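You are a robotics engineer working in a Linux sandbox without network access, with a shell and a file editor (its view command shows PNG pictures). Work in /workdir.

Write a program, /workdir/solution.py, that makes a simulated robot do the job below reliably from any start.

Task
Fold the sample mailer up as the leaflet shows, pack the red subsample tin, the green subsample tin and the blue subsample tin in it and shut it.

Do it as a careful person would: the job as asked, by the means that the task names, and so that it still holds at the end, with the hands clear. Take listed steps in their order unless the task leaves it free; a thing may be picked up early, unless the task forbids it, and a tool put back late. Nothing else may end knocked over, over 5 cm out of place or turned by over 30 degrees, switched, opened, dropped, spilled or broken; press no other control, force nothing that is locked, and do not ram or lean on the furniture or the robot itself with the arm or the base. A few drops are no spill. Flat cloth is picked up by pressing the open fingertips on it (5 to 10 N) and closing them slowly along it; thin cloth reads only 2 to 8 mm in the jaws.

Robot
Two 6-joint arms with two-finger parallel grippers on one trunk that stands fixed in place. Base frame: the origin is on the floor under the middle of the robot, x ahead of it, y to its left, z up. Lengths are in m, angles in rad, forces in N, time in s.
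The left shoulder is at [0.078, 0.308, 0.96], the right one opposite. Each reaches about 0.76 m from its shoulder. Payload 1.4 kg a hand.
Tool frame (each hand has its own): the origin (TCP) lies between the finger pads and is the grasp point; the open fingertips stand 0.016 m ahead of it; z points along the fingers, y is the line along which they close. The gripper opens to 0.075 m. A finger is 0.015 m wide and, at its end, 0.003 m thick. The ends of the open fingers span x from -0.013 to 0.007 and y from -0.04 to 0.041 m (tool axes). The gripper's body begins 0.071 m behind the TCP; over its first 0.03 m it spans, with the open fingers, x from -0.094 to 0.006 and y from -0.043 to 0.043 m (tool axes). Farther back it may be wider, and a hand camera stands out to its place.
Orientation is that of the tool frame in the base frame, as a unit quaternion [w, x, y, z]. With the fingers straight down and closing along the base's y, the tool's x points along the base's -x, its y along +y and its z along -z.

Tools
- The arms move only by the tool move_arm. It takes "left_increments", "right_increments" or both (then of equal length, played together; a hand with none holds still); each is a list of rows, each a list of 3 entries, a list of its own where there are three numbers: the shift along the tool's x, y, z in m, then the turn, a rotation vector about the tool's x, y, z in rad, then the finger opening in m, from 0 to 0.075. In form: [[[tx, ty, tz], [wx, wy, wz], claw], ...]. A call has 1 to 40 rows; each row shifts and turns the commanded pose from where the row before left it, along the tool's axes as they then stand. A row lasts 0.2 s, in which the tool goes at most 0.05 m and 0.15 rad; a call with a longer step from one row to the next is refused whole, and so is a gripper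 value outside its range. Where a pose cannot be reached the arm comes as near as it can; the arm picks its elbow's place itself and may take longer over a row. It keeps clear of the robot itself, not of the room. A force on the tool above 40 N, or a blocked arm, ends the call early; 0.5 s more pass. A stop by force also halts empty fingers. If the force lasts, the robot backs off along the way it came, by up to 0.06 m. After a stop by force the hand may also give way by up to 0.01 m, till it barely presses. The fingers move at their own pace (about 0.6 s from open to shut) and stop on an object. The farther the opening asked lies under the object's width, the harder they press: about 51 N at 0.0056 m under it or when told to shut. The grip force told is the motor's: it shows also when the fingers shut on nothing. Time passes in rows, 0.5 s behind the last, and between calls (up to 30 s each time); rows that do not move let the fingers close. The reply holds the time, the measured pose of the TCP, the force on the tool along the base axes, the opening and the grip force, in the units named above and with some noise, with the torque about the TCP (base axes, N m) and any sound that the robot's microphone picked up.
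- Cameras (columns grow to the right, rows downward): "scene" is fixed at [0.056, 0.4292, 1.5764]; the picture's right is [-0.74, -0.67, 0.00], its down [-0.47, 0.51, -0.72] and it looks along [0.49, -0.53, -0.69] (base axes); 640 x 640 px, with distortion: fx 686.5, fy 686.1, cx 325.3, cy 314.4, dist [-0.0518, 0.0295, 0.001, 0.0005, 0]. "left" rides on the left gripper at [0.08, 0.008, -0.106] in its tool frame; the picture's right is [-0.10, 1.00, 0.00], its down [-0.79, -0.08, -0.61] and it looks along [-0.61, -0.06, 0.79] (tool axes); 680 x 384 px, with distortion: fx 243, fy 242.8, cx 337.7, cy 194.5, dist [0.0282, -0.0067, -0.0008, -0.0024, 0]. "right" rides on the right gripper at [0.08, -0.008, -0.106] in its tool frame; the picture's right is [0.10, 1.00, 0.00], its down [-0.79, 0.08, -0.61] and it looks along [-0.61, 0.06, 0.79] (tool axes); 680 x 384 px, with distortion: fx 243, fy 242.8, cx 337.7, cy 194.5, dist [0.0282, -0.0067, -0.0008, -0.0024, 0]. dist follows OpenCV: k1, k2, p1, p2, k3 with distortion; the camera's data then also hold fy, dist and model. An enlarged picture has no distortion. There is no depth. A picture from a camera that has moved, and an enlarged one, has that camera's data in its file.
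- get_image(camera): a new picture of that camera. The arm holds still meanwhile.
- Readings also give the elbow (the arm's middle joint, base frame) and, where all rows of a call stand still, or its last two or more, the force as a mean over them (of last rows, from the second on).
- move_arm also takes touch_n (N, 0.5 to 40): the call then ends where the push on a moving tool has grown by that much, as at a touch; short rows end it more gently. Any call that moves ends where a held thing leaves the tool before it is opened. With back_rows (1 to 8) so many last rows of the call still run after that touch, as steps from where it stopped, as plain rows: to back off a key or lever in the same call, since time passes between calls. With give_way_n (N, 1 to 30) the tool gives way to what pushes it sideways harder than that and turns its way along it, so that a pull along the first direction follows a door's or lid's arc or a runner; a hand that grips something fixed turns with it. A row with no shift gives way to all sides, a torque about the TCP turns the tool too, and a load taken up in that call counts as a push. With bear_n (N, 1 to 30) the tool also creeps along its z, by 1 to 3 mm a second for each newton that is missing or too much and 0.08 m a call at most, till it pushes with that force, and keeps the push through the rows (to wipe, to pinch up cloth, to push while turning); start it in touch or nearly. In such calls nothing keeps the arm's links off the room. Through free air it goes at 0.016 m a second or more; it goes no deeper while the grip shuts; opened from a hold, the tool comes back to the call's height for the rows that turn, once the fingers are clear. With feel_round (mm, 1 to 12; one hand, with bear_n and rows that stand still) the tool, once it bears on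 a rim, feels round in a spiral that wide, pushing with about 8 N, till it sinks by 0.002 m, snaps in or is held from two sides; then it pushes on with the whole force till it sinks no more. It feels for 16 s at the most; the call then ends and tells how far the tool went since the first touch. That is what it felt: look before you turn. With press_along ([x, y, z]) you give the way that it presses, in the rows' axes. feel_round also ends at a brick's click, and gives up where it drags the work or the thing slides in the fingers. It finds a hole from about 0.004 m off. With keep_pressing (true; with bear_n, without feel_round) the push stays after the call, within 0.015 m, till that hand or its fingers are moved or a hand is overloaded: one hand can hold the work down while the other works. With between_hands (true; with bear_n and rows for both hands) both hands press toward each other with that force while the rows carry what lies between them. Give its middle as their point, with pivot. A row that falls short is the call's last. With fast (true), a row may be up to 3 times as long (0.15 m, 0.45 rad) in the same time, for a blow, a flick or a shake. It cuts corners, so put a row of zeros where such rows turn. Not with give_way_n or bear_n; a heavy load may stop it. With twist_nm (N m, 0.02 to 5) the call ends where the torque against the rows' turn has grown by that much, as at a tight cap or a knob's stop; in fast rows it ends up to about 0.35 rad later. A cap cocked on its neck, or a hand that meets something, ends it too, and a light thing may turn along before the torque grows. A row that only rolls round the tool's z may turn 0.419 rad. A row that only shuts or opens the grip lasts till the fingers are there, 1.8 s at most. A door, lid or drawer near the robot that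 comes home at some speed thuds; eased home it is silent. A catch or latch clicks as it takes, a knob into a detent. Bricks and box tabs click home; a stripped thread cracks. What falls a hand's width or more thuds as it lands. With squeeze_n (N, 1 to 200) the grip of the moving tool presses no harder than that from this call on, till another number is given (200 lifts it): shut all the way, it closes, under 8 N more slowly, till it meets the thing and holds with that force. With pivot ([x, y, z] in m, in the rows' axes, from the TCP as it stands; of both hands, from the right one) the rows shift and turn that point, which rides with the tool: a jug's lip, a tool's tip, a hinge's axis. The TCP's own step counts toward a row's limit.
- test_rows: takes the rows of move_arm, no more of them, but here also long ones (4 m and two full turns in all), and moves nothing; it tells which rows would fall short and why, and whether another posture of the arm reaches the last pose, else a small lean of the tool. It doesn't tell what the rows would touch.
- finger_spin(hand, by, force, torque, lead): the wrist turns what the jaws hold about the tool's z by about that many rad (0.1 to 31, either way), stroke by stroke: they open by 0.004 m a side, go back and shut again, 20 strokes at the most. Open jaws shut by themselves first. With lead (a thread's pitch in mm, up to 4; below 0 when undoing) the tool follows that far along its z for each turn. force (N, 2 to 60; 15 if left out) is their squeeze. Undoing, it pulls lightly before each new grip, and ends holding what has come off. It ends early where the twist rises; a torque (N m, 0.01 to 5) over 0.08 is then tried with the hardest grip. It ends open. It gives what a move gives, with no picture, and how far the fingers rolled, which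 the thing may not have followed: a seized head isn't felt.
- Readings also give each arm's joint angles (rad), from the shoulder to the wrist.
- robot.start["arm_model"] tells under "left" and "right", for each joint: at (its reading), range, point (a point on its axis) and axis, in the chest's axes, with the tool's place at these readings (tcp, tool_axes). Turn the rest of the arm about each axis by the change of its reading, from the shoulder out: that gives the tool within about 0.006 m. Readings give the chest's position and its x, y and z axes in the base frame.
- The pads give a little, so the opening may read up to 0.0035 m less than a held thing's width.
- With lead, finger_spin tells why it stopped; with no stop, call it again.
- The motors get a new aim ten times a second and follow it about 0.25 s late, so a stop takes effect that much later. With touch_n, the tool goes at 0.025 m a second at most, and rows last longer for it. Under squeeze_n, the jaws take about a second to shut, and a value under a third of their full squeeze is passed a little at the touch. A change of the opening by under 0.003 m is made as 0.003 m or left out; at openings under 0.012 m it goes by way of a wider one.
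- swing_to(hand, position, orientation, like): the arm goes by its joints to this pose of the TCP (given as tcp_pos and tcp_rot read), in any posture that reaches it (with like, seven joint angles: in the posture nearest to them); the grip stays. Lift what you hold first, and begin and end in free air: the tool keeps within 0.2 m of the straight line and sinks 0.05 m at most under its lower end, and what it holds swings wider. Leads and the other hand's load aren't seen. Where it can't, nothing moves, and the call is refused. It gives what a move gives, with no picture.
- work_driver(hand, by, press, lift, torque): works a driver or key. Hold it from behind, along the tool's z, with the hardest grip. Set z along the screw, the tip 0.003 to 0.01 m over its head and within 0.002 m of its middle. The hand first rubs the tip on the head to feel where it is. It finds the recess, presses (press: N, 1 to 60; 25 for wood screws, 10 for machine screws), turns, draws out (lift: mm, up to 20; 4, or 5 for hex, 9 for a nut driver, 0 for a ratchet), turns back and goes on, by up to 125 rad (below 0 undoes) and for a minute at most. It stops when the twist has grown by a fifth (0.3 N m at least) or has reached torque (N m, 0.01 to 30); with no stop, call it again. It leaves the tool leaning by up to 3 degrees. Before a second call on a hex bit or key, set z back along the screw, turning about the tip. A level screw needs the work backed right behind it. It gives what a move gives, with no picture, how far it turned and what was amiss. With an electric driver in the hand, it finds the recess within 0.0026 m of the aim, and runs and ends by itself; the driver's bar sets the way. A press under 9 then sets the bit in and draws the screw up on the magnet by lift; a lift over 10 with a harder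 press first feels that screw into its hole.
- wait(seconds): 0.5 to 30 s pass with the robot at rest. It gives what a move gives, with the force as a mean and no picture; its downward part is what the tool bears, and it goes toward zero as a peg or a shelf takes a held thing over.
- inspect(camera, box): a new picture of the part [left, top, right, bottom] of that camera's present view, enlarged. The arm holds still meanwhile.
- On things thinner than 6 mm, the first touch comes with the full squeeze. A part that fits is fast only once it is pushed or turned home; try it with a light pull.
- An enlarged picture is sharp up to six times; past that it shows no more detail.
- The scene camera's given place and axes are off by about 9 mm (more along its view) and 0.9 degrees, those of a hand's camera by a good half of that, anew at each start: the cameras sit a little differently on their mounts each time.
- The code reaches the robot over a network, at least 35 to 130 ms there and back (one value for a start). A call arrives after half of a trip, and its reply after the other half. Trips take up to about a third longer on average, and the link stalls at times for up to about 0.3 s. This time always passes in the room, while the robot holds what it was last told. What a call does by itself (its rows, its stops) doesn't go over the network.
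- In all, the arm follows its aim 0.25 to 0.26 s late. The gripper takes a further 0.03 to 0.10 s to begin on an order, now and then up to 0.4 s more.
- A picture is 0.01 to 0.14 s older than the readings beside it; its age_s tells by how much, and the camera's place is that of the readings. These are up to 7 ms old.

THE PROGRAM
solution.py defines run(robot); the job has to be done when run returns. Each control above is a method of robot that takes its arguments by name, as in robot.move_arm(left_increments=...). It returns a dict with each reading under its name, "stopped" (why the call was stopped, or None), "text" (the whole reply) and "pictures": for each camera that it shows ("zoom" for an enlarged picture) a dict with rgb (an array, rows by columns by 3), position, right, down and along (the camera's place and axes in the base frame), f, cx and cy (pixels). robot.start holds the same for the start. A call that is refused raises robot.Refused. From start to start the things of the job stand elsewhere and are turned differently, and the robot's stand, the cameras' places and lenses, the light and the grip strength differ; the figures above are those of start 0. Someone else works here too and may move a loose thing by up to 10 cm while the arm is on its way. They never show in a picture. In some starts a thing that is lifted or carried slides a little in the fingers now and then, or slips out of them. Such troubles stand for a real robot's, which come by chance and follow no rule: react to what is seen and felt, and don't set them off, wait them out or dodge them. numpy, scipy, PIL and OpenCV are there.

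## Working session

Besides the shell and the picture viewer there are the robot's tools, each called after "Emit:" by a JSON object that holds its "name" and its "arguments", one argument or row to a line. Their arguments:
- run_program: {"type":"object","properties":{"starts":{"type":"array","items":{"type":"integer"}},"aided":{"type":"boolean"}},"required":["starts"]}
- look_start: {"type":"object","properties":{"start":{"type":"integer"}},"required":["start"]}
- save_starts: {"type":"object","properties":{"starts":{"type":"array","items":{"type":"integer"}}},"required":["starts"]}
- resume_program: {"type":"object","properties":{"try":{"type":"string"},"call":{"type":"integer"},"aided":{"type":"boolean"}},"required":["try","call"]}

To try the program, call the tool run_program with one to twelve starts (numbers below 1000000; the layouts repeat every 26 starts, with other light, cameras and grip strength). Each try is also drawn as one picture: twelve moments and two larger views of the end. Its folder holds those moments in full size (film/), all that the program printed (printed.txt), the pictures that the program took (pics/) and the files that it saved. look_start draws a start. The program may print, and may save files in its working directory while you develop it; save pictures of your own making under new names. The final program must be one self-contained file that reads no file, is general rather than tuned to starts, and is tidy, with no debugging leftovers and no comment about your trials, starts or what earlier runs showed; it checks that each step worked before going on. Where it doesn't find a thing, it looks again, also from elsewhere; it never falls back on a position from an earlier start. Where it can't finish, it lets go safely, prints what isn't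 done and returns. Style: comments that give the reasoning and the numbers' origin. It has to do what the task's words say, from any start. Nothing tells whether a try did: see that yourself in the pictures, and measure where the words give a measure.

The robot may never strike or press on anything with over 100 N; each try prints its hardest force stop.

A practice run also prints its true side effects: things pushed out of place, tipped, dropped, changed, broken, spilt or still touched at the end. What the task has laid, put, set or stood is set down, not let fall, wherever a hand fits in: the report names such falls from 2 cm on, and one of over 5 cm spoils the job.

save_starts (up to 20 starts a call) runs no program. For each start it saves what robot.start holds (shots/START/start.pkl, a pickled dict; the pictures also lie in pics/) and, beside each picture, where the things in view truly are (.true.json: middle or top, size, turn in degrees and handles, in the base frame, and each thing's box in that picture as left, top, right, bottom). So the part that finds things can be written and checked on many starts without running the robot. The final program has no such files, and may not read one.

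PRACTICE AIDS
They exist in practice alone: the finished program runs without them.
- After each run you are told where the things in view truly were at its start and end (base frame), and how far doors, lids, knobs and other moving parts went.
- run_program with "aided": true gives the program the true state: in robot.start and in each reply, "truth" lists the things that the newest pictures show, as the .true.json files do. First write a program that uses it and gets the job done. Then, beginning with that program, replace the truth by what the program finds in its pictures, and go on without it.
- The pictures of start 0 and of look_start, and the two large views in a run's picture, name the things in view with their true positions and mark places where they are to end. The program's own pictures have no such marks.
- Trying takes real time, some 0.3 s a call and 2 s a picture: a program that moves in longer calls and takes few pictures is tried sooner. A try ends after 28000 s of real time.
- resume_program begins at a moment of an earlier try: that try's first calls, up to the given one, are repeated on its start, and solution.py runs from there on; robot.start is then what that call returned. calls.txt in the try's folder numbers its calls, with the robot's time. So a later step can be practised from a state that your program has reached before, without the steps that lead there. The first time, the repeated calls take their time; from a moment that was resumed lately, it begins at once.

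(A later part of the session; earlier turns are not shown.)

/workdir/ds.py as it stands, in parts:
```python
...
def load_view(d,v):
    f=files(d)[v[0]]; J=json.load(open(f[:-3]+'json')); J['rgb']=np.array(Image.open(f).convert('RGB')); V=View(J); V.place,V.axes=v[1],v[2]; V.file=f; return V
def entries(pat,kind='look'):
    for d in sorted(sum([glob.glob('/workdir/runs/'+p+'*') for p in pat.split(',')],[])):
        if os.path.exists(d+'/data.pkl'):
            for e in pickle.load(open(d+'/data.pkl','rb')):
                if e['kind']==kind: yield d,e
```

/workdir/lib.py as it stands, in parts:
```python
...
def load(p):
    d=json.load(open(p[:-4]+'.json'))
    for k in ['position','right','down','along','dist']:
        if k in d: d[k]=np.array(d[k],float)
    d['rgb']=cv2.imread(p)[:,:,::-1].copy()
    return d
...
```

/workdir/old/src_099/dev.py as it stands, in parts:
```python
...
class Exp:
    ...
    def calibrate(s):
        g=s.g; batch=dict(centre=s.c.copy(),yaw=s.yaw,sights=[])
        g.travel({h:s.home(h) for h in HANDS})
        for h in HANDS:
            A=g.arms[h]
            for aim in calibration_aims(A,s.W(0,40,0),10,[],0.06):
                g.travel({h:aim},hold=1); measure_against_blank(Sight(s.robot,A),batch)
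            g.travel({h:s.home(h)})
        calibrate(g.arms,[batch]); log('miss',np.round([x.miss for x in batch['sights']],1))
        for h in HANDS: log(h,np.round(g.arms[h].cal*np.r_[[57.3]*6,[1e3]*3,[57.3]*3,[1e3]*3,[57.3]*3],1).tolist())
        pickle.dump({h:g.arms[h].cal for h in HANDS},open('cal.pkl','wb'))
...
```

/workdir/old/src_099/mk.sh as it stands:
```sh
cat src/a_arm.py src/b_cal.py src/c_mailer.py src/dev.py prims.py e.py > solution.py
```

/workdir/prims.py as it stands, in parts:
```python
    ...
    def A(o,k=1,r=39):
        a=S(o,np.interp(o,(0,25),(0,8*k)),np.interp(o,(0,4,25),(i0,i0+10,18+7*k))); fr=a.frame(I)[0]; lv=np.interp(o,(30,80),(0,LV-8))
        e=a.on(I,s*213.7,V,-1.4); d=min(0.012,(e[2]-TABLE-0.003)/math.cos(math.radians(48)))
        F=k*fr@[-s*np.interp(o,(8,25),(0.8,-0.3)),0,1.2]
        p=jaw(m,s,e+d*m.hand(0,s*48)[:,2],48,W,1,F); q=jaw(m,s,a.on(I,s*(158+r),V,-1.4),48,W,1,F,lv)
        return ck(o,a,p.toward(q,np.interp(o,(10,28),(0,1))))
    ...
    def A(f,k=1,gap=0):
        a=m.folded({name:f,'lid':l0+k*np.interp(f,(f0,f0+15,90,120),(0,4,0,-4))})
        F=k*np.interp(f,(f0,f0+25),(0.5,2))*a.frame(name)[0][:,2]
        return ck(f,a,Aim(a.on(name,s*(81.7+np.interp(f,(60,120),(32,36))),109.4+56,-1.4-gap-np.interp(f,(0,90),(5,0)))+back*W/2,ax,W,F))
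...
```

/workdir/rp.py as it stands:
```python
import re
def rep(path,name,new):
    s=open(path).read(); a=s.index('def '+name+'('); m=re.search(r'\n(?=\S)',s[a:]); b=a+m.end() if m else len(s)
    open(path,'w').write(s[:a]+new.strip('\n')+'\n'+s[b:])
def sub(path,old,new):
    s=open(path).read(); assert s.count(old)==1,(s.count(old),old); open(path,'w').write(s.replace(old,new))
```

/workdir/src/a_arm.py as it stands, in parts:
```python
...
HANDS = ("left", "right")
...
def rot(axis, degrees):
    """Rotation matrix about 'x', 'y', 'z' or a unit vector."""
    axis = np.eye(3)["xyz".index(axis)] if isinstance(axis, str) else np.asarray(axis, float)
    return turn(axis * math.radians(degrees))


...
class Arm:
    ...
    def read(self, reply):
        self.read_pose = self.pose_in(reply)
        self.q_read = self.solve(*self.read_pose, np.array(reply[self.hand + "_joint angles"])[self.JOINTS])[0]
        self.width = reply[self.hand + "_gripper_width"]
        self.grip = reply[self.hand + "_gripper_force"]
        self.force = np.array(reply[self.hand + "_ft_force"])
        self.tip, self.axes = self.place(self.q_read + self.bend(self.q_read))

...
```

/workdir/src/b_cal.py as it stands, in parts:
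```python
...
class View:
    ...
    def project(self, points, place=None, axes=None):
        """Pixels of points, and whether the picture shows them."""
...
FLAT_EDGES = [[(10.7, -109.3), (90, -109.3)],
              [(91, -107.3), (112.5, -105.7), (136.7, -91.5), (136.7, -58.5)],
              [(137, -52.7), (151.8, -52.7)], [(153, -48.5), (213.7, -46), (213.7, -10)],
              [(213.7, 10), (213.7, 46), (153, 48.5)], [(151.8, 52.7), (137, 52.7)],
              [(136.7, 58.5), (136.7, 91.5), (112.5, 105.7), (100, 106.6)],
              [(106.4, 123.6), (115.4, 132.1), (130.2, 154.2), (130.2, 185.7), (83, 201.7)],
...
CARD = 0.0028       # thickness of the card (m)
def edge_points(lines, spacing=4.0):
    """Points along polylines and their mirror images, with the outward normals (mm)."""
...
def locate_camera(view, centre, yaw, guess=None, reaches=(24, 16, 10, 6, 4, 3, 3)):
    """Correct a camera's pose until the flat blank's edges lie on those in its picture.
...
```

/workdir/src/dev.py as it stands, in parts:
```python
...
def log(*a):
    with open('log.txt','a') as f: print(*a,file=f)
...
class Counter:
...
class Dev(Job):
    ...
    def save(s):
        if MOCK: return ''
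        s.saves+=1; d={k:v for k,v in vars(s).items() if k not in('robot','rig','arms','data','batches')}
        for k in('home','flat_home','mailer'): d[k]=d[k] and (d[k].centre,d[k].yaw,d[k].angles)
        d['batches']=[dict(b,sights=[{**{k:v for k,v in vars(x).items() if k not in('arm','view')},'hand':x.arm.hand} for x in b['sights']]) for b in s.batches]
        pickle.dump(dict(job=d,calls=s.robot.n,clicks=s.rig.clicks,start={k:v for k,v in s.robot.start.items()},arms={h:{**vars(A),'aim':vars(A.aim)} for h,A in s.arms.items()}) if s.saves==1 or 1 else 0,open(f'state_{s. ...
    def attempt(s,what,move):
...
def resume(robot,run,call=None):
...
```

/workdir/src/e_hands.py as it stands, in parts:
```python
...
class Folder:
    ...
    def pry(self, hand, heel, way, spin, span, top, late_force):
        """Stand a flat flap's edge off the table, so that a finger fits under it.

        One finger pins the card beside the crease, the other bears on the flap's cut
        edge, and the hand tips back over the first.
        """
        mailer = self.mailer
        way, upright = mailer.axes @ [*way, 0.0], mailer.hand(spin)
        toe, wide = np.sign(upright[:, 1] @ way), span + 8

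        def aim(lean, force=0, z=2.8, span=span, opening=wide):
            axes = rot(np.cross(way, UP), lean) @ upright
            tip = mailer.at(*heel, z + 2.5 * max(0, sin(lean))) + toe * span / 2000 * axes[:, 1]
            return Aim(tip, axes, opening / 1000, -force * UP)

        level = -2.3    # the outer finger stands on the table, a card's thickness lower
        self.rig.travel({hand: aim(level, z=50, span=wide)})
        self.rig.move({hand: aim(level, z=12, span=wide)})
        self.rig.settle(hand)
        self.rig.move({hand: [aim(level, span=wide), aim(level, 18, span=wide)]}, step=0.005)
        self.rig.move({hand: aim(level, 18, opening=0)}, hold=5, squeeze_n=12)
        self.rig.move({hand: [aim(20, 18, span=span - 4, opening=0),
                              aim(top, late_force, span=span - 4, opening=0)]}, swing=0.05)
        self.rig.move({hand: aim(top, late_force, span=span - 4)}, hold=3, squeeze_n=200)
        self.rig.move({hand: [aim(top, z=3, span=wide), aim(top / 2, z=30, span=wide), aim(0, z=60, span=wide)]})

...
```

```bash
cd /workdir && cat src/dev.py; cat mk.sh last.sh pic.py ds.py k.py
```

```text
import pickle, json, os, glob, time, traceback
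MOCK=os.getcwd().startswith('/tmp/mock')
def log(*a):
    with open('log.txt','a') as f: print(*a,file=f)
def things(rep):
    t=rep.get('truth') or []
    return t if isinstance(t, list) else t['things']
SHORT={'fw':'front','bw':'back','l':'lid','tf':'tuck'}
for _h in HANDS: SHORT.update({_h[0]+k:_h+' '+v for k,v in dict(fe='front ear',be='back ear',ow='outer',wt='top',iw='inner',lw='wing').items()})
LONG={v:k for k,v in SHORT.items()}
def truth_mailer(ts):
    T={t['name']:t for t in ts}
    if 'sample mailer' not in T: return None
    t=T['sample mailer']; c=np.array(t['centre']); yaw=t['yaw']; ys=[]
    for n,x in T.items():
        if n.endswith(('outer wall','front wall','back wall')):
            a=x['axis']; ys.append(math.degrees(math.atan2(a[1],a[0])))
    if ys: yaw=yaw+np.clip(np.mean([(y-yaw+45)%90-45 for y in ys]),-.5,.5)
    c[2]=TABLE
    return c,yaw,t.get('tilt') or 0
def truth_angles(ts): return {SHORT[''.join(w[0] for w in t['name'].split()[2:])]:t['now'] for t in ts if 'now' in t and t['name'].startswith('sample mailer')}
class Counter:
    def __init__(s,robot,n=0): s._r=robot; s.n=n; s.start=robot.start; s.Refused=robot.Refused; s.shots=[]; s.pics=0; s.last=robot.start; s.clock=0
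    def __getattr__(s,name):
        f=getattr(s._r,name)
        def call(**kw):
            s.n+=1; r=s.last=f(**kw); s.clock=r.get('time',s.clock)
            if name in('inspect','get_image'): s.shots=s.shots[-1:]+[r]; s.pics+=1
            if r.get('heard'): log('  SOUND',s.n,str(r['heard'])[:60])
            if r.get('stopped'): log('  STOP',s.n,r['stopped'].replace('stopped in ','').replace('the force on the tool passed its limit','force')[:45])
            for key in r:
                if not key.startswith(("left","right","stopped","text","time","chest","heard","truth","pictures","arm_model","taken","stops so far")) and "times;" not in key: log("  KEY",s.n,key[:60],str(r[key])[:100])
            return r
        return call
class Halt(Exception): pass
EDGES=[.385,.34,.29,.29,.24,.29,.335,.29,.29,.34,.29,.29,.24,.24,.34,.29,.29,.39,.29,.29,.245,.295,.24,.24,.34,.34]
_adopt=Sight.adopt
def _take(self,*a):
    _adopt(self,*a); r=getattr(Counter,'now',None)
    if r and r.shots: self.view.index=r.pics-1; self.view.truth=things(r.shots[-1])
Sight.adopt=_take
MOVES=[]
_send=Rig.send; _move=Rig.move
def _logged(self,paths,**kw):
    q0={h:self.arms[h].q.copy() for h in paths}; r=_move(self,paths,**kw)
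    if not MOCK:
        st=[f.name for f in traceback.extract_stack()][-3:-1]
        for h in paths:
            A=self.arms[h]; MOVES.append(dict(h=h,call=self.robot.n,by=st,kw=kw,q0=q0[h],q=A.q,err=A.q_read-A.q,lead=A.lead,play=A.play,tip=A.tip-A.aim.tip,push=A.aim.push,extra=A.extra,stop=r,at=A.aim.tip))
    return r
Rig.move=_logged
class Dev(Job):
    STRICT=False; VISION=False
    def setup(s):
        s.data=[]; s.shift=(np.zeros(3),np.zeros(3),0.0); s.stage=0; s.what=''; s.said={}; s.saves=0
        ts=things(s.robot.start); s.n=s.layout=None
        if ts:
            c=truth_mailer(ts)[0]
            s.layout=min(range(26),key=lambda n:np.linalg.norm(np.array(json.load(open(f'/workdir/shots/{n}/pics/000_scene.true.json'))['things'][0]['centre'])-c))
            tins=[np.array(t['centre']) for t in ts if 'tin' in t['name']]; s.true_tins={c:np.r_[p[:2],TABLE] for c,p in zip(COLOURS,tins)}
    def mine(s,p): a,b,d=s.shift; return rot('z',d)@(np.array(p)-a)+b
    def true_now(s,views,guess):
        ts=[t for v in views for t in v.truth]; tm=truth_mailer(ts); ang=truth_angles(ts)
        m=Mailer(s.mine(tm[0]),tm[1]+s.shift[2],{**guess.angles,**ang}) if tm else guess.folded(ang)
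        if 'back' not in ang and 'lid' in ang:
            t=next(t for t in ts if t['name']=='sample mailer lid'); p=m.flat('base',s.mine(t['pivot']))
            ang['back']=math.degrees(math.atan2(p[2],p[1]-51.5)); m=m.folded(ang)
        return m,ang,tm
    def record(s,kind,views,**kw):
        if MOCK: return
        s.data.append(dict(kind=kind,what=s.what,call=s.robot.n,views=[(v.index,v.place,v.axes) for v in views],hands={h:(A.tip,A.axes,A.width) for h,A in s.arms.items()},holder=s.holder,latched=set(s.latched),**kw)); pickle.dump(s.data,open('data.pkl','wb'))
    def measure(s,views,guess,expected):
        if MOCK: s.robot._r.state=guess; return guess
        extra=[]
        for name in (*expected,'front','back'):
            for h in sorted(HANDS,key=lambda h:(h==s.holder,not name.startswith(h))):
                if name not in truth_angles([t for v in views+extra for t in v.truth]):
                    extra.append(Sight(s.robot,s.arms[h],np.array([guess.on(name,*c) for c in PANELS[name][3]])).view)
        m,ang,tm=s.true_now(views+extra,guess); pack=lambda m:(m.centre,m.yaw,m.angles)
        s.record('look',views,guess=pack(guess),expected=expected,truth=pack(m),seen=list(ang),posed=tm is not None,tilt=tm and tm[2])
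        h=s.flat_home if s.stage<4 and s.flat_home else s.home; d=h.flat('base',m.centre); ch={k:v for k,v in ang.items() if abs(v-s.said.get(k,0))>2.5 or k in expected}; s.said.update(ch)
        log(f"   {s.robot.n} M{d[0]:.0f},{d[1]:.0f},{wrap(m.yaw-h.yaw):.0f}"+(f" t{tm[2]}" if tm and tm[2] else '' if tm else '?'),' '.join(f'{LONG[k]}={v:.0f}' for k,v in ch.items()),*[LONG[k]+'?' for k in expected if k not in ang])
        return m
    def find_blank(s,views):
        c,yaw,_=truth_mailer([t for v in views for t in v.truth]); s.record('blank',views,truth=(c,yaw)); return Mailer(c,yaw)
    def calibrate(s,count):
        if MOCK:
            for hand,arm in s.arms.items():
                s.rig.travel({OTHER[hand]: Aim([0.32, 0.36 * arm.side, 0.92], DOWN, 0.0)})
                aims=calibration_aims(arm,s.mailer.at(*MIDDLE),count,[],0.06) if s.robot._r.full else []
                if s.robot._r.full and len(aims)<count: print('few aims',hand,len(aims))
                for aim in aims: s.rig.travel({hand:aim})
            s.batches.append(dict(sights=[])); s.stand_back(*HANDS); return
        super().calibrate(count); b=s.batches[-1]; tm=truth_mailer([t for x in b['sights'] for t in x.view.truth]); s.shift=(tm[0],b['centre'],wrap(b['yaw']-tm[1]))
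        log('   cal',np.round((b['centre']-tm[0])[:2]*1000,1),round(s.shift[2],2),'miss',' '.join(f'{x.miss:.1f}' for x in b['sights']))
        s.record('cal',[x.view for x in b['sights']],truth=(b['centre'],b['yaw']))
    def find_edge(s,views): return EDGES[s.layout]
    def find_tins(s,views):
        s.record('tins',views,truth={c:s.mine(p) for c,p in s.true_tins.items()}); return {c:s.mine(p) for c,p in s.true_tins.items()}
    def is_bare(s,spot): return spot[0]<{13:.645,20:.665,4:.685,12:.68,22:.67,23:.68}.get(s.layout,1)
    def find_tin_again(s,colour,hand):
        if MOCK: return s.tins[colour]
        v=Sight(s.robot,s.arms[hand]).view; ts=[t for t in v.truth if 'tin' in t['name']]
        others=[p for c,p in s.tins.items() if c!=colour]
        ts=[t for t in ts if all(np.linalg.norm((s.mine(t['centre'])-p)[:2])>0.02 for p in others)]
        if not ts: raise Trouble('tin not seen')
        t=min(ts,key=lambda t:np.linalg.norm(s.mine(t['centre'])-s.tins[colour])); p=np.r_[s.mine(t['centre'])[:2],TABLE]
        s.record('tin',[v],colour=colour,truth=s.mine(t['centre']),guess=s.tins[colour]); log('   tin',np.round((p-s.tins[colour])[:2]*1000),t['tilt'])
        return p
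    def shot(s,camera):
        v=View(s.robot.get_image(camera=camera)['pictures'][camera]); v.truth=things(s.robot.last); return v
    def peek(s,camera='scene'):
        s.mailer=s.true_now([s.shot(camera)],s.mailer)[0]; return s.mailer
    def trace(s,first=0,last=9999,cams=('scene','left','right')):
        move=s.rig.move; s.count=0; s.tm=s.mailer
        def traced(paths,**kw):
            r=move(paths,**kw); s.count+=1
            if first<=s.count<=last:
                m,ang,tm=s.true_now([s.shot(c) for c in cams],s.tm); d=s.mailer.flat('base',m.centre); ch={k:v for k,v in ang.items() if abs(v-s.tm.angles[k])>1.5}; s.tm=m
                log(f"#{s.count} L{traceback.extract_stack()[-2].name[:5]}",*[h[0]+str(np.round(s.mailer.axes.T@(s.arms[h].tip-s.arms[h].aim.tip)*1000).astype(int)).replace('  ',' ') for h in paths],f"M{d[0]:.0f},{d[1]:.0f},{wrap(m.yaw-s.mailer.yaw):.0f}"+(f" t{tm[2]}" if tm and tm[2] else ''),' '.join(f'{LONG[k]}={v:.0f}' for k,v in ch.items()))
            return r
        s.rig.move=traced; return s
    def save(s):
        if MOCK: return ''
        s.saves+=1; d={k:v for k,v in vars(s).items() if k not in('robot','rig','arms','data','batches')}
        for k in('home','flat_home','mailer'): d[k]=d[k] and (d[k].centre,d[k].yaw,d[k].angles)
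        d['batches']=[dict(b,sights=[{**{k:v for k,v in vars(x).items() if k not in('arm','view')},'hand':x.arm.hand} for x in b['sights']]) for b in s.batches]
        pickle.dump(dict(job=d,calls=s.robot.n,clicks=s.rig.clicks,start={k:v for k,v in s.robot.start.items()},arms={h:{**vars(A),'aim':vars(A.aim)} for h,A in s.arms.items()}) if s.saves==1 or 1 else 0,open(f'state_{s.robot.n}.pkl','wb'))
    def attempt(s,what,move):
        s.save(); s.what=what; log(f"{s.robot.n} {what}")
        if MOCK: print(what) if s.robot._r.verbose else None
        try: move()
        except Trouble as e:
            where=[f.name for f in traceback.extract_tb(e.__traceback__)][2:]
            log('  TROUBLE',s.robot.n,str(e)[:45],'/'.join(where))
            if MOCK: raise
            if s.STRICT:
                s.look(stay=HANDS); raise Halt
            s.back_off(); s.look()
    def go(s,last=99):
        t=time.time()
        try:
            for s.stage,steps in list(enumerate(s.stages()))[s.stage:last+1]: s.work_through(steps)
            s.save(); log('DONE')
        except Halt: pass
        except Trouble as e:
            log('GIVEN UP',e)
            if MOCK: raise
        except Exception:
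            log('CRASH',traceback.format_exc()[-700:])
            if MOCK: raise
        pickle.dump(MOVES,open('moves.pkl','wb'))
        log('calls',s.robot.n,'pics',s.robot.pics,'time',round(s.robot.clock),'real',round(time.time()-t))
def begin(robot):
    Counter.now=Counter(robot); job=Dev(Counter.now); job.setup(); return job
def resume(robot,run,call=None):
    fs=glob.glob(f'/workdir/runs/{run}*/state_{call or "*"}.pkl')
    ds=(pickle.load(open(f,'rb')) for f in fs); here=np.r_[robot.start['left_tcp_pos'],robot.start['right_tcp_pos']]
    d=min(ds,key=lambda d:np.linalg.norm(np.r_[d['arms']['left']['read_pose'][0],d['arms']['right']['read_pose'][0]]-here))
    Counter.now=r=Counter(robot,d['calls']); r.start=d['start']; s=Dev(r); s.data=[]; vars(s).update(d['job']); s.rig.clicks=d['clicks']
    for k in('home','flat_home','mailer'): setattr(s,k,getattr(s,k) and Mailer(*getattr(s,k)))
    for h,v in d['arms'].items(): vars(s.arms[h]).update(v); s.arms[h].aim=Aim(**v['aim'])
    for b in s.batches:
        for i,x in enumerate(b['sights']):
            y=b['sights'][i]=Sight.__new__(Sight); vars(y).update(x); y.arm=s.arms[x['hand']]; y.view=View(d['start']['pictures']['left'])
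    return s
cat src/a_arm.py src/b_cal.py src/c_mailer.py src/d_see.py src/e_hands.py src/f_job.py src/dev.py e.py > solution.py
# last.sh [run] : compact logs
n=${1:-$(ls -d runs/* | sort | tail -1 | cut -d_ -f1 | cut -d/ -f2)}; for d in runs/${n}_*; do echo "== $d"; cat $d/log.txt 2>/dev/null | tr '\n' '~' | sed 's/~   */ | /g; s/a held thing[^|~]*/held-left/g' | tr '~' '\n' | cut -c1-${2:-330} | tail -${3:-100}; done
"""python3 pic.py run call[,call..] [width] : pictures of the looks that ended at these calls"""
import sys,glob,pickle
from PIL import Image,ImageDraw
d=glob.glob('runs/'+sys.argv[1]+'*')[0]; D=pickle.load(open(d+'/data.pkl','rb')); W=int(sys.argv[3]) if len(sys.argv)>3 else 600
fs=sorted((f for f in glob.glob(d+'/pics/*.png') if not f.split('/')[-1].startswith('000_')),key=lambda p:int(p.split('/')[-1].split('_')[0]))
rows=[]
for c in map(int,sys.argv[2].split(',')):
    e=min(D,key=lambda e:abs(e['call']-c)); ix=[v[0] for v in e['views']][:3]
    if ix[-1]+1<len(fs) and 'scene' in fs[ix[-1]+1]: ix.append(ix[-1]+1)
    row=[]
    for i in ix:
        im=Image.open(fs[i]).convert('RGB')
        if 'scene' in fs[i]: im=im.crop((130,230,530,456))
        im=im.resize((W,W*384//680),Image.LANCZOS).point(lambda v:int(255*(v/255)**0.8)); ImageDraw.Draw(im).text((4,4),f"{e['call']} {e['what']}",fill=(255,255,0)); row.append(im)
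    rows.append(row)
M=Image.new('RGB',(W*max(map(len,rows)),W*384//680*len(rows)))
for j,r in enumerate(rows):
    for i,im in enumerate(r): M.paste(im,(i*W,j*(W*384//680)))
M.save('v/m.png')
# dataset access for the perception
exec(open('/workdir/k.py').read())
from PIL import Image
_F={}
def files(d):
    if d not in _F: _F[d]=sorted((f for f in glob.glob(d+'/pics/*.png') if not f.split('/')[-1].startswith('000_')),key=lambda p:int(p.split('/')[-1].split('_')[0]))
    return _F[d]
def load_view(d,v):
    f=files(d)[v[0]]; J=json.load(open(f[:-3]+'json')); J['rgb']=np.array(Image.open(f).convert('RGB')); V=View(J); V.place,V.axes=v[1],v[2]; V.file=f; return V
def entries(pat,kind='look'):
    for d in sorted(sum([glob.glob('/workdir/runs/'+p+'*') for p in pat.split(',')],[])):
        if os.path.exists(d+'/data.pkl'):
            for e in pickle.load(open(d+'/data.pkl','rb')):
                if e['kind']==kind: yield d,e
import pickle,json,os,numpy as np
exec(''.join(open(f'/workdir/src/{n}.py').read() for n in ('a_arm','b_cal','c_mailer','d_see','e_hands','f_job','dev'))); exec(open('/workdir/geo.py').read())
def shot(n):
    st=pickle.load(open(f'/workdir/shots/{n}/start.pkl','rb')); st['truth']=json.load(open(f'/workdir/shots/{n}/pics/000_scene.true.json'))['things']; return st
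```

```bash
cd /workdir && sh last.sh 108 250 6; tail -12 runs/108_start15/calls.txt | cut -c1-250; ls runs/108_start15; cat e.py; cat mock.py | head -80
```

```text
== runs/108_start13
53 slide the blank within reach | 62 M-15,-18,-38  | 73 M-7,-35,-5  | 84 M-3,-7,-2  | 95 M-1,-3,-1 
95 calibrate the arms | cal [ 0.  -3.2] -0.07 miss 1.9 0.8 1.5 0.6 1.0 1.5 1.1 0.6 1.3 1.1 1.2 0.6
122 crease the left side flap | 138 M-3,-3,-0 liw=13
138 crease the right side flap | 154 M-2,-3,-0 riw=12
154 crease the front wall | STOP 160 row 4 (right hand): force at 40 N (the readin | TROUBLE 160 stopped in row 4 (right hand): the force on t pry_front/pry/_logged/move/send | 162 M-2,-5,-0 
calls 162 pics 62 time 231 real 138
== runs/108_start14
47 calibrate the arms | cal [5.9 1.8] 0.3 miss 0.6 1.6 0.5 1.4 0.5 0.9 1.4 0.5 1.6 0.8 0.6 19.0
74 slide the blank within reach | 83 M-1,-1,1 
83 crease the left side flap | 97 M-3,-0,1 liw=12
97 crease the right side flap | 111 M-2,1,1 riw=10
111 crease the front wall | STOP 117 row 5 (right hand): force at 40 N (the readin | TROUBLE 117 stopped in row 5 (right hand): the force on t pry_front/pry/_logged/move/send | 119 M-3,1,1 
calls 119 pics 42 time 192 real 100
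== runs/108_start15
22 put the red tin aside | tin [0. 0.] 0 | tin [ 0. -2.] 0
38 calibrate the arms | cal [4.1 2.3] 0.36 miss 1.1 0.8 1.0 1.9 1.5 1.1 0.9 0.7 0.9 0.6 1.3 60.3
65 crease the left side flap | 79 M7,3,0 liw=13
79 crease the right side flap | 93 M8,4,0 riw=11
93 crease the front wall | STOP 99 row 4 (right hand): force at 40 N (the readin | TROUBLE 99 stopped in row 4 (right hand): the force on t pry_front/pry/_logged/move/send | 101 M9,2,0 
calls 101 pics 34 time 173 real 89
90 161.4 s inspect
91 161.6 s inspect
92 161.7 s inspect
93 161.8 s inspect
94 166.1 s move_arm
95 167.2 s move_arm
96 168.1 s move_arm
97 168.9 s move_arm
98 171.8 s move_arm
99 173.1 s move_arm
100 173.2 s inspect
101 173.3 s inspect
calls.txt
data.pkl
film
film.png
log.txt
moves.pkl
pics
printed.txt
solution.py
state_0.pkl
state_22.pkl
state_38.pkl
state_65.pkl
state_79.pkl
state_93.pkl
def run(robot): j=begin(robot); j.STRICT=True; j.go()
"""python3 mock.py starts [opts]: v verbose, c clearances, f full calibration aims, x=..,y=..,w=.. home"""
import sys,pickle,json,os,copy,traceback
src=open('solution.py').read(); geo=open('geo.py').read(); os.makedirs('/tmp/mock',exist_ok=True); os.chdir('/tmp/mock'); G={}; exec(compile(src,'solution.py','exec'),G); exec(geo,G)
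import numpy as np
from scipy.spatial.transform import Rotation as Rot
from scipy.spatial import cKDTree
opt=dict((a.split('=')+[1])[:2] for a in sys.argv[2:])
G['log']=lambda *a:None
class Mock:
    class Refused(Exception): pass
    def __init__(s,n):
        s.start=pickle.load(open(f'/workdir/shots/{n}/start.pkl','rb')); s.verbose='v' in opt; s.full='f' in opt
        s.start['truth']=json.load(open(f'/workdir/shots/{n}/pics/000_scene.true.json'))['things']; s.start['pictures']['zoom']=s.start['pictures']['left']
        s.K={h:G['Arm'](s.start,h) for h in ('left','right')}; s.q={h:s.K[h].zero.copy() for h in s.K}; s.qc=copy.deepcopy(s.q)
        s.cmd={h:(np.array(s.start[h+'_tcp_pos']),s.K[h].read_pose[1]) for h in s.K}; s.rep=dict(s.start); s.n=0; s.t=0; s.rows=0
    def move_arm(s,**kw):
        s.n+=1; s.rep=dict(s.rep); name=[f.name for f in traceback.extract_stack()]
        for h in s.K:
            rows=kw.get(h+'_increments')
            if not rows: continue
            p,R=s.cmd[h]
            for t,w,g in rows:
                assert np.linalg.norm(t)<=0.05 and np.linalg.norm(w)<=0.15
                p=p+R@t; R=R@Rot.from_rotvec(w).as_matrix()
            s.q[h]=job.arms[h].q.copy()
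            s.cmd[h]=(p,R); a,A=s.K[h].chain(s.q[h])[:2]
            s.rep[h+'_tcp_pos']=a.tolist(); s.rep[h+'_tcp_rot']=Rot.from_matrix(A).as_quat()[[3,0,1,2]].tolist(); s.rep[h+'_gripper_width']=0.041 if 'pick_tin' in name and g==0 else g
            s.rep[h+'_joint angles']=np.insert(s.q[h],2,0).tolist(); n=len(rows)
        s.rep['heard']='click' if 'latch' in name else None
        s.t+=n*0.2+0.6; s.rep['time']=s.t; s.rows+=n
        return s.rep
    def wait(s,seconds): s.t+=seconds; return s.rep
    def inspect(s,camera,box): return dict(pictures={'zoom':s.start['pictures'][camera]},truth=s.start['truth'])
    def get_image(s,camera): return dict(pictures={camera:s.start['pictures'][camera]},truth=s.start['truth'])
found={}; LOW=[]; last={}
def note(key,val,txt):
    if key not in found or val<found[key][0]: found[key]=(val,txt)
_cf=G['Arm'].command_for; _fold=G['Mailer'].folded; _init=G['Aim'].__init__
def command_for(arm,aim):
    r=_cf(arm,aim); st=[f.name for f in traceback.extract_stack()]; fn=[n for n in st[st.index('attempt')+2:] if n not in('move','_logged','command_for','<lambda>','<dictcomp>')] if 'attempt' in st else ['?']
    where=st[st.index('attempt')+2][:10]+'>'+'/'.join(fn[-2:])+':'+arm.hand[0]
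    if arm.leant>1: note((where,'lean'),-arm.leant,f'{arm.leant:.0f}')
    if 'c' in opt and job.mailer is not None:
        C=G['arm_cloud'](arm,arm.q+arm.bend(arm.q),aim.opening); al=np.concatenate(list(C.values())); last[arm.hand]=al[::2]
        if al[:,1].max()>0.42: note((where,'ymax'),-al[:,1].max(),f'{al[:,1].max():.3f}')
        sh=np.linalg.norm(np.maximum(0,np.c_[al[:,0]-0.165,al[:,2]-0.855,0.78-al[:,2]]),axis=1).min()*1000
        if sh<20: note((where,'shelf'),sh,f'{sh:.0f}')
        if job.stage>=2 and job.stage!=9: LOW.append(job.home.flat('base',al[al[:,2]<0.74+0.026]))
        if len(last)==2:
            d=cKDTree(last['left']).query(last['right'],distance_upper_bound=0.03)[0].min()*1000
            if d<15: note((where,'LR'),d,f'{d:.0f}')
        if 'travel' in fn:
            m=TRUE.get('m') or job.mailer
            for n in G['PANELS']:
                d=G['pdist'](m,n,al)
                if d<10: note((where,n),d,f'{d:.0f}')
            z=(al[:,2].min()-0.74)*1000
            if z<26: note((where,'table'),z,f'{z:.0f}')
    return r
G['Arm'].command_for=command_for; TRUE={}
_look=G['Folder'].look
def look(s,expected=(),stay=()):
    TRUE['m']=s.mailer.folded(dict(expected)); r=_look(s,expected,stay); TRUE.clear(); return r
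G['Folder'].look=look
_survey=G['Job'].survey
def survey(s):
    _survey(s); h=s.home
    s.home=G['Mailer']([float(opt.get('x',h.centre[0])),float(opt.get('y',h.centre[1])),0.74],float(opt.get('w',h.yaw)))
    if 'x' in opt or 'y' in opt or 'w' in opt: s.flat_home=s.home
G['Job'].survey=survey
for n in (range(26) if sys.argv[1]=='all' else sys.argv[1].split(',')):
    m=Mock(int(n)); job=G['begin'](m); found.clear()
    try: job.go(int(opt.get('last',99))); print(n,'ok calls',job.robot.n,'time',round(m.t),'rows',m.rows,'pics',job.robot.pics)
    except G['Trouble'] as e: print(n,job.what,':',e,[f.name for f in traceback.extract_tb(e.__traceback__)][5:])
    by={}
    for (w,k),(v,t) in found.items(): by.setdefault(w,[]).append(f'{k} {t}')
    for w,l in by.items(): print('   ',w,', '.join(l))
if LOW: pickle.dump(np.concatenate(LOW),open('/tmp/low.pkl','wb'))
```

```bash
cd /workdir && python3 - <<'E'
import pickle,numpy as np
np.set_printoptions(precision=1,suppress=True,linewidth=200)
for s in (15,14,13):
    M=pickle.load(open(f'runs/108_start{s}/moves.pkl','rb'))
    for m in M[-14:]:
        if 'pry' in m['by']: print(s,m['call'],m['h'][0],m['by'],m['kw'],m['at']*1000,m['tip']*1000,m['push'],m['stop'])
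E
grep -n "def pry" -A32 prims.py | head -90; python3 pic.py 108_start15 101 680
```

```text
15 73 l ['pry_side', 'pry'] {'hold': 3, 'squeeze_n': 200} [427.6 140.2 761. ] [0.2 5.5 1.2] [  0.   0. -11.] None
15 74 l ['pry_side', 'pry'] {} [429.  151.8 800. ] [ 3.8  3.5 -2.3] [0. 0. 0.] None
15 80 r ['pry', 'travel'] {'step': 0.1, 'swing': 0.3, 'hold': 0} [ 388.4 -224.1  788.7] [ 1.7  0.4 -2.8] [0. 0. 0.] None
15 81 r ['pry_side', 'pry'] {} [ 388.4 -224.1  750.7] [-1.4 -2.  -2.7] [0. 0. 0.] None
15 84 r ['pry_side', 'pry'] {'step': 0.005} [ 388.4 -224.1  741.5] [0.9 0.6 1.2] [  0.   0. -18.] None
15 85 r ['pry_side', 'pry'] {'hold': 5, 'squeeze_n': 12} [ 388.9 -220.2  741.6] [ 1.2 -2.6  0.8] [  0.   0. -18.] None
15 86 r ['pry_side', 'pry'] {'swing': 0.05} [ 389.7 -212.5  761. ] [  5.2   8.2 -12.1] [  0.   0. -11.] None
15 87 r ['pry_side', 'pry'] {'hold': 3, 'squeeze_n': 200} [ 389.7 -212.5  761. ] [ 3.  -9.   4.7] [  0.   0. -11.] None
15 88 r ['pry_side', 'pry'] {} [ 388.4 -224.2  800. ] [ 2.8 -2.8  0.3] [0. 0. 0.] None
15 94 r ['pry', 'travel'] {'step': 0.1, 'swing': 0.3, 'hold': 0} [350.4 -65.2 788.5] [ 0.7  0.5 -0.2] [0. 0. 0.] None
15 95 r ['pry_front', 'pry'] {} [350.4 -65.2 750.5] [-4.4 -7.1 -3.1] [0. 0. 0.] None
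15 98 r ['pry_front', 'pry'] {'step': 0.005} [350.4 -65.2 741.3] [-0.2  1.8  1.6] [  0.   0. -18.] None
14 91 l ['pry_side', 'pry'] {'hold': 3, 'squeeze_n': 200} [411.9 150.6 761. ] [-2.1  7.3  2.1] [  0.   0. -11.] None
14 92 l ['pry_side', 'pry'] {} [413.  162.3 800. ] [0.2 6.2 0.4] [0. 0. 0.] None
14 98 r ['pry', 'travel'] {'step': 0.1, 'swing': 0.3, 'hold': 0} [ 378.8 -214.1  788.7] [-4.8  0.9 -4.1] [0. 0. 0.] None
14 99 r ['pry_side', 'pry'] {} [ 378.8 -214.1  750.7] [-4.2  0.1 -1.5] [0. 0. 0.] None
14 102 r ['pry_side', 'pry'] {'step': 0.005} [ 378.8 -214.1  741.5] [0.4 2.4 1.2] [  0.   0. -18.] None
14 103 r ['pry_side', 'pry'] {'hold': 5, 'squeeze_n': 12} [ 379.2 -210.1  741.6] [ 0.6 -0.6  0.7] [  0.   0. -18.] None
14 104 r ['pry_side', 'pry'] {'swing': 0.05} [ 379.9 -202.5  761. ] [  4.8   8.9 -13.8] [  0.   0. -11.] None
14 105 r ['pry_side', 'pry'] {'hold': 3, 'squeeze_n': 200} [ 379.9 -202.5  761. ] [ 3.5 -8.6  3.9] [  0.   0. -11.] None
14 106 r ['pry_side', 'pry'] {} [ 378.8 -214.2  800. ] [ 0.4 -1.7  1.2] [0. 0. 0.] None
14 112 r ['pry', 'travel'] {'step': 0.1, 'swing': 0.3, 'hold': 0} [338.8 -56.3 788.5] [-0.6  3.6 -0.2] [0. 0. 0.] None
14 113 r ['pry_front', 'pry'] {} [338.8 -56.3 750.5] [-4.4 -2.4 -1.9] [0. 0. 0.] None
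14 116 r ['pry_front', 'pry'] {'step': 0.005} [338.8 -56.3 741.3] [-1.2  3.6  0.5] [  0.   0. -18.] None
13 130 l ['pry_side', 'pry'] {'hold': 3, 'squeeze_n': 200} [367.1 150.6 761. ] [-2.1  7.1  1.4] [  0.   0. -11.] None
13 131 l ['pry_side', 'pry'] {} [368.4 162.3 800. ] [2.1 4.1 0.5] [0. 0. 0.] None
13 139 r ['pry', 'travel'] {'step': 0.1, 'swing': 0.3, 'hold': 0} [ 327.  -212.3  788.7] [-9.4 -1.4 -1.5] [0. 0. 0.] None
13 140 r ['pry_side', 'pry'] {} [ 327.  -212.3  750.7] [-6.9 -2.  -2.2] [0. 0. 0.] None
13 143 r ['pry_side', 'pry'] {'step': 0.005} [ 327.  -212.3  741.5] [-0.5  1.1 -0.6] [  0.   0. -18.] None
13 144 r ['pry_side', 'pry'] {'hold': 5, 'squeeze_n': 12} [ 327.4 -208.4  741.6] [-0.7 -1.8 -0.8] [  0.   0. -18.] None
13 145 r ['pry_side', 'pry'] {'swing': 0.05} [ 328.3 -200.7  761. ] [-1.7 -2.5 -0.9] [  0.   0. -11.] None
13 146 r ['pry_side', 'pry'] {'hold': 3, 'squeeze_n': 200} [ 328.3 -200.7  761. ] [-2.2 -5.6  2.6] [  0.   0. -11.] None
13 147 r ['pry_side', 'pry'] {} [ 327.  -212.4  800. ] [ 1.7 -2.4  0.2] [0. 0. 0.] None
13 155 r ['pry', 'travel'] {'step': 0.1, 'swing': 0.3, 'hold': 0} [289.2 -53.1 788.5] [-2.8 -0.4 -2.6] [0. 0. 0.] None
13 156 r ['pry_front', 'pry'] {} [289.2 -53.1 750.5] [-3.5 -3.2 -2.7] [0. 0. 0.] None
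13 159 r ['pry_front', 'pry'] {'step': 0.005} [289.2 -53.1 741.3] [-0.6  1.9 -0.1] [  0.   0. -18.] None
1:def pry(x,jobs,end=22,squeeze=12,down=18,start=-2.3,gap=67):
2-    g=x.g; m=x.model()
3-    def Q(lean,F=0,z=2.8,gap=gap,wc=gap+8):
4-        o={}
5-        for hand,(heel,way,spin) in jobs.items():
6-            way=m.axes@np.array([*way,0.0]); base=m.hand(spin); f=np.sign(base[:,1]@way)
7-            R=rot(np.cross(way,UP),lean)@base
8-            o[hand]=Aim(m.at(*heel,z+2.5*max(0,math.sin(math.radians(lean))))+f*gap/2000*R[:,1],R,wc/1000,-F*UP)
9-        return o
10-    def seq(*qs): return {h:[q[h] for q in qs] for h in jobs}
11-    G=gap+8; late=down if end<25 else 11
12-    g.travel(Q(start,0,50,G)); g.move(Q(start,0,12,G)); g.settle(*jobs)
13-    g.move(seq(Q(start,0,2.8,G),Q(start,down,2.8,G)),step=0.005)
14-    g.move(Q(start,down,wc=0),hold=5,squeeze_n=squeeze)
15-    g.move(seq(Q(20,down,wc=0,gap=gap-4),Q(end,late,wc=0,gap=gap-4)),swing=0.05); x.look('crack',''.join(h[0] for h in jobs))
16-    g.move(Q(end,late,gap=gap-4),hold=3,squeeze_n=200); g.move(seq(Q(end,0,3,G),Q(end/2,0,30,G),Q(0,0,60,G))); x.look('re','',update=True)
17-def hold(x,hand,u,v,lu,lv,F=20,w=0,spin=None,above=50):
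18-    side=x.g.arms[hand].side
19-    H=lambda z,F=0:x.T(u,v,z,90*side if spin is None else spin,lu,lv,w,(0,-0.006*lv*F,-F),low=True)
20-    x.g.travel({hand:H(above)}); x.g.move({hand:H(10)},step=0.008); x.g.settle(hand); x.g.move({hand:[H(2.8),H(2.8,F)]},step=0.005)
21-    return H
22-def fork(m,ax,depth,force,u=65,opening=0.04):
23-    tip=m.on('front',u,-109.3,-1.4)+depth/1000*ax[:,2]
24-    tip-=ax[:,2]*max(0,TABLE+0.003+0.006*abs(ax[2,0])+0.0025*abs(ax[2,1])-tip[2])/-ax[2,2]
25-    return Aim(tip+ax[:,1]*np.sign(ax[:,1]@m.axes[:,1])*opening/2,ax,opening,force)
26-def tilted(m,th):
27-    a=m.folded({'back':th}); R=rot(m.axes[:,0],-th); p=m.at(0,51.5,1.4)
28-    a.frames={'base':(R@m.axes,p+R@(m.at(0,0,1.4)-p))}; return a
29-def lift_base(x):
30-    T=x.T; g=x.g; m=x.model(); ax=m.hand(90,8,-25); V=m.axes[:,1]; f0=m.angles['front']
31-    def Lf(th,k=1,f=None,depth=16):
32-        a=tilted(m.folded({'front':f0 if f is None else f}),th); e=a.on('front',65,-109.3); r=unit(m.at(65,51.5,0)-e)
33-        return fork(a,ax,min(depth,((e[2]-TABLE)*1000-2)/0.9),k*(np.interp(th,(25,60),(2.5,0.8))*r+np.interp(th,(10,30),(2.2,1.2))*np.cross(m.axes[:,0],r)))
```

View /workdir/v/m.png

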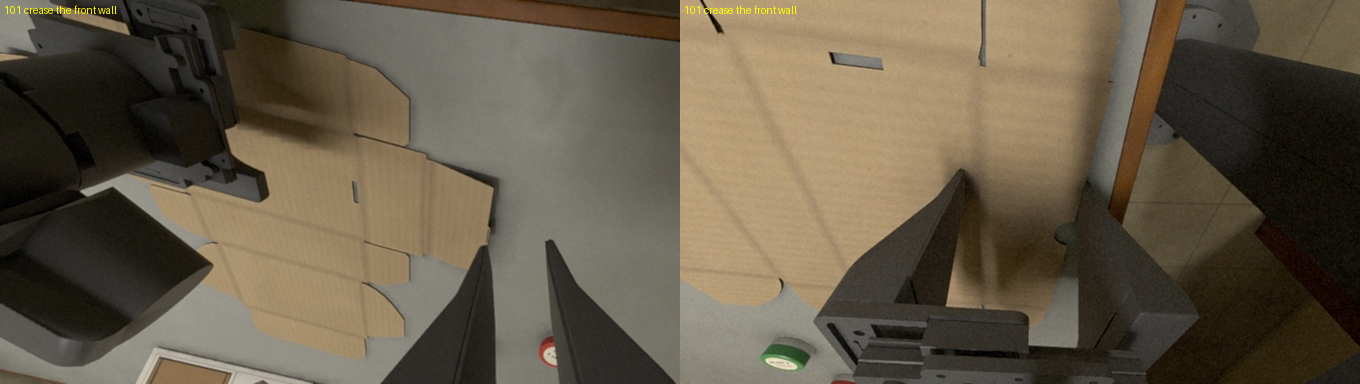

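```bash
cd /workdir && python3 - <<'E'
exec(open('rp.py').read())
sub('src/dev.py',"extra=A.extra,stop=r,at=A.aim.tip))","extra=A.extra,stop=r,at=A.aim.tip,F=A.force))")
sub('src/dev.py',"""            for key in r:
""","""            for h in HANDS:
                F=np.array(r.get(h+'_ft_force',[0]))
                if name=='move_arm' and np.linalg.norm(F)>Counter.LIM: log('   F',s.n,h[0],np.round(F).astype(int))
            for key in r:
""")
sub('src/dev.py',"class Counter:\n","class Counter:\n    LIM=32\n")
E
cat > e.py <<'E'
def run(robot):
    j=resume(robot,'108_start15',93); j.STRICT=True; Counter.LIM=15
    j.attempt('x',j.pry_front)
E
sed -i 's/aim(level, 18, span=wide)/aim(level, 14, span=wide)/; s/aim(level, 18, opening=0)/aim(level, 14, opening=0)/; s/aim(20, 18, span=span - 4, opening=0)/aim(20, 16, span=span - 4, opening=0)/' src/e_hands.py; sh mk.sh
```

```text
(no output)
```

Emit:
{"name": "resume_program", "arguments": {
  "try": "108_start15",
  "call": 93,
  "aided": true
}}

```text
start 15: the program ran to its end; ended at 187 s after 14 calls; force stops 0; side effects: none; picture: runs/109_start15/film.png
truly, at the start (base frame, m): sample mailer middle [0.427, -0.042, 0.741], turned -97.0 degrees; subsample tin middle [0.498, 0.216, 0.749], turned -120.0 degrees; sample mailer inside top [0.431, -0.042, 0.743], turned -97.0 degrees; subsample tin middle [0.609, 0.157, 0.749], turned -179.0 degrees; subsample tin middle [0.563, -0.313, 0.749], turned -100.0 degrees; sample mailer left front ear middle [0.361, 0.079, 0.741], turned to -0.0 degrees (shut 90.0, open 0.0); sample mailer left inner wall middle [0.448, 0.144, 0.741], turned to -0.0 degrees (shut 90.0, open 0.0); sample mailer left wall top middle [0.445, 0.112,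 0.741], turned to -0.0 degrees (shut 90.0, open 0.0); sample mailer left outer wall middle [0.441, 0.08, 0.741], turned to -0.0 degrees (shut 90.0, open 0.0); sample mailer right front ear middle [0.336, -0.144, 0.741], turned to -0.0 degrees (shut 90.0, open 0.0); sample mailer front wall middle [0.347, -0.032, 0.741], turned to 0.0 degrees (shut 90.0, open 0.0); sample mailer right outer wall middle [0.413, -0.163, 0.741], turned to -0.0 degrees (shut 90.0, open 0.0); sample mailer left back ear middle [0.518, 0.061, 0.741], turned to 0.0 degrees (shut 90.0, open 0.0); sample mailer right wall top middle [0.409, -0.195, 0.741], turned to -0.0 degrees (shut 90.0, open 0.0); sample mailer right inner wall middle [0.406, -0.227, 0.741], turned to -0.0 degrees (shut 90.0, open 0.0); sample mailer right back ear middle [0.493, -0.162, 0.741], turned to 0.0 degrees (shut 90.0, open 0.0)
truly, at the end (base frame, m): sample mailer middle [0.425, -0.04, 0.742], turned -97.0 degrees; subsample tin middle [0.587, 0.255, 0.749], turned -113.0 degrees; sample mailer inside top [0.429, -0.04, 0.743], turned -97.0 degrees; subsample tin middle [0.609, 0.157, 0.749], turned -179.0 degrees; subsample tin middle [0.563, -0.313, 0.749], turned -100.0 degrees; sample mailer right inner wall middle [0.404, -0.224, 0.747], turned to 11.1 degrees (shut 90.0, open 0.0); sample mailer right wall top middle [0.407, -0.194, 0.742], turned to -0.9 degrees (shut 90.0, open 0.0); sample mailer left inner wall middle [0.447, 0.145, 0.748], turned to 12.9 degrees (shut 90.0, open 0.0); sample mailer left front ear middle [0.36, 0.081, 0.745], turned to 0.0 degrees (shut 90.0, open 0.0); sample mailer right front ear middle [0.334, -0.142, 0.745], turned to 0.1 degrees (shut 90.0, open 0.0); sample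 mailer right outer wall middle [0.411, -0.161, 0.742], turned to 0.1 degrees (shut 90.0, open 0.0); sample mailer left wall top middle [0.443, 0.114, 0.742], turned to -0.6 degrees (shut 90.0, open 0.0); sample mailer left outer wall middle [0.44, 0.082, 0.742], turned to 0.1 degrees (shut 90.0, open 0.0); sample mailer right back ear middle [0.491, -0.161, 0.742], turned to 0.0 degrees (shut 90.0, open 0.0); sample mailer left back ear middle [0.517, 0.063, 0.742], turned to 0.0 degrees (shut 90.0, open 0.0); sample mailer front wall middle [0.346, -0.03, 0.745], turned to 6.8 degrees (shut 90.0, open 0.0)
truly, parts that move: sample mailer left front ear turns from 90 (shut) to 0 (open) degrees: -0 at the start, -0 to -0 on the way, 0 at the end; sample mailer left inner wall turns from 90 (shut) to 0 (open) degrees: -0 at the start, -0 to 37.6 on the way, 12.9 at the end; sample mailer left wall top turns from 90 (shut) to 0 (open) degrees: -0 at the start, -0.6 to 3.3 on the way, -0.6 at the end; sample mailer left outer wall turns from 90 (shut) to 0 (open) degrees: -0 at the start, -0.2 to 0.2 on the way, 0.1 at the end; sample mailer right front ear turns from 90 (shut) to 0 (open) degrees: -0 at the start, -0 to 0.1 on the way, 0.1 at the end; sample mailer front wall turns from 90 (shut) to 0 (open) degrees: 0 at the start, 0 to 6.8 on the way, 6.8 at the end; sample mailer right outer wall turns from 90 (shut) to 0 (open) degrees: -0 at the start, -0.1 to 0.2 on the way, 0.1 at the end; sample mailer left back ear turns from 90 (shut) to 0 (open) degrees: 0 at the start, 0 to 0 on the way, 0 at the end
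```

```bash
cd /workdir && sh last.sh
```

```text
== runs/109_start15
93 x | F 98 r [ 5  2 21] | F 99 r [-6 -3 16] | 107 M8,-0,-1 fw=7
```

```bash
cd /workdir && cat > /tmp/c.py <<'E'
exec(open('/workdir/ds.py').read())
ims=[]
for d,e in entries('105,106,107,108','cal'):
    log_=[l for l in open(d+'/log.txt') if 'cal [' in l]
    print(d[-12:],e['call'],len(e['views']),end=' ')
    c,yaw=e['truth']; out=[]
    for v in e['views']:
        V=load_view(d,v); x,inf,n=locate_camera(V,c,yaw); out.append(f"{n}:{np.linalg.norm(x[:3])*1000:.0f}")
    print(' '.join(out))
    if '108_start1' in d and len(e['views'])>10 and '13' not in d[-3:]:
        V=load_view(d,e['views'][-1]); im=V.picture['rgb'].copy(); P,N=edge_points(FLAT_EDGES); P=np.c_[P/1000,np.full(len(P),CARD)]@rot('z',yaw).T+c
        for p in V.project(P)[0]: cv2.circle(im,tuple(p.astype(int)),1,(0,255,0),-1)
        ims.append(im)
Image.fromarray(np.hstack(ims)).save('v/m.png')
E
python3 /tmp/c.py; grep -h "cal \[" runs/10[5-8]*/log.txt
```

```text
s/105_start0 22 8 199:1 214:0 232:2 168:1 224:1 216:1 186:1 213:0
s/105_start0 87 12 200:1 211:2 133:2 184:2 170:1 186:2 154:1 204:0 172:1 132:1 152:2 182:0
/105_start15 22 8 203:0 219:1 176:1 141:1 140:1 220:1 182:1 201:1
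/105_start15 72 12 195:1 210:2 118:1 125:9 150:7 189:1 162:1 172:4 181:2 152:0 125:4 182:2
/105_start16 22 8 219:0 228:1 214:0 166:0 187:0 140:0 214:1 194:0
/105_start16 123 12 215:0 227:0 203:1 161:2 206:1 223:1 166:1 225:1 141:1 167:1 199:1 172:0
s/106_start0 22 8 193:1 217:0 225:2 167:1 221:1 224:0 185:0 214:0
s/106_start0 102 12 201:2 212:1 129:3 185:3 167:1 185:2 159:2 209:0 178:1 128:1 151:2 178:1
/106_start13 22 8 238:1 230:0 164:1 231:0 112:1 164:1 171:1 170:1
/106_start13 104 12 215:1 165:1 141:1 203:0 149:1 171:2 82:2 222:1 111:1 113:2 140:2 166:1
/106_start15 22 8 201:1 219:1 173:1 139:1 142:1 221:1 182:1 202:1
/106_start15 73 12 212:2 198:1 113:1 137:7 150:1 163:2 159:1 167:3 178:2 148:1 119:5 182:2
/108_start13 22 8 240:1 230:0 164:1 228:0 114:1 162:0 164:1 169:1
/108_start13 122 12 213:1 166:1 142:1 205:0 150:1 171:2 210:1 88:1 111:1 120:1 123:2 168:0
/108_start14 22 8 225:1 196:6 18:25 139:0 113:1 207:2 146:2 180:2
/108_start14 74 12 179:1 131:1 202:0 188:1 152:1 169:1 141:2 188:1 180:2 175:1 139:0 179:16
/108_start15 22 8 201:1 219:1 174:1 139:1 140:1 220:1 181:1 201:1
/108_start15 65 12 213:1 138:1 232:1 176:1 217:2 163:1 180:1 237:1 203:1 187:1 162:2 55:30
   cal [1.7 2.6] 0.11 miss 1.3 1.0 1.6 0.9 2.1 1.6 1.5 1.4
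   cal [0.3 2.5] -0.01 miss 2.8 2.4 2.3 2.4 0.6 1.9 1.9 0.9 0.8 0.7 1.2 0.8
   cal [5.2 1.6] 0.4 miss 0.7 1.1 1.7 0.6 0.7 0.9 1.0 0.8
   cal [4.6 0.6] 0.27 miss 1.2 1.1 0.9 8.2 9.3 1.1 1.2 5.8 1.2 0.6 2.0 1.3
   cal [-9.9  3.4] 0.14 miss 0.4 0.4 0.5 0.4 0.5 0.6 1.0 0.8
   cal [-9.8  2.3] 0.65 miss 0.4 0.3 0.9 1.1 0.8 0.9 0.7 0.9 1.0 0.7 0.8 1.0
   cal [2.3 2.8] 0.05 miss 1.3 0.9 1.6 0.9 1.6 0.6 0.4 1.2
   cal [1.1 2.8] 0.34 miss 3.2 1.2 3.0 3.3 0.5 1.6 2.4 0.8 1.1 0.7 1.1 0.7
   cal [ 0.2 -2.6] -0.43 miss 1.1 0.6 0.6 0.4 1.3 0.7 0.9 0.6
   cal [ 0.4 -3. ] 0.06 miss 1.7 0.6 1.0 0.3 1.2 1.7 2.2 2.3 2.1 1.1 1.0 0.6
   cal [5.4 1.6] 0.3 miss 1.3 1.2 1.6 0.8 0.9 1.2 1.1 0.8
   cal [4.5 1.5] 0.18 miss 1.3 1.4 1.2 5.4 1.0 2.1 1.1 4.8 1.0 0.8 2.0 1.5
   cal [ 0.  -2.8] -0.43 miss 1.3 0.8 0.8 0.2 1.1 0.6 1.1 0.7
   cal [ 0.  -3.2] -0.07 miss 1.9 0.8 1.5 0.6 1.0 1.5 1.1 0.6 1.3 1.1 1.2 0.6
   cal [15.3 -1.8] -0.29 miss 0.4 14.0 44.2 0.5 1.1 0.8 1.4 1.7
   cal [5.9 1.8] 0.3 miss 0.6 1.6 0.5 1.4 0.5 0.9 1.4 0.5 1.6 0.8 0.6 19.0
   cal [5.2 1.6] 0.39 miss 1.2 1.1 1.4 0.9 0.7 0.7 0.8 0.7
   cal [4.1 2.3] 0.36 miss 1.1 0.8 1.0 1.9 1.5 1.1 0.9 0.7 0.9 0.6 1.3 60.3
```

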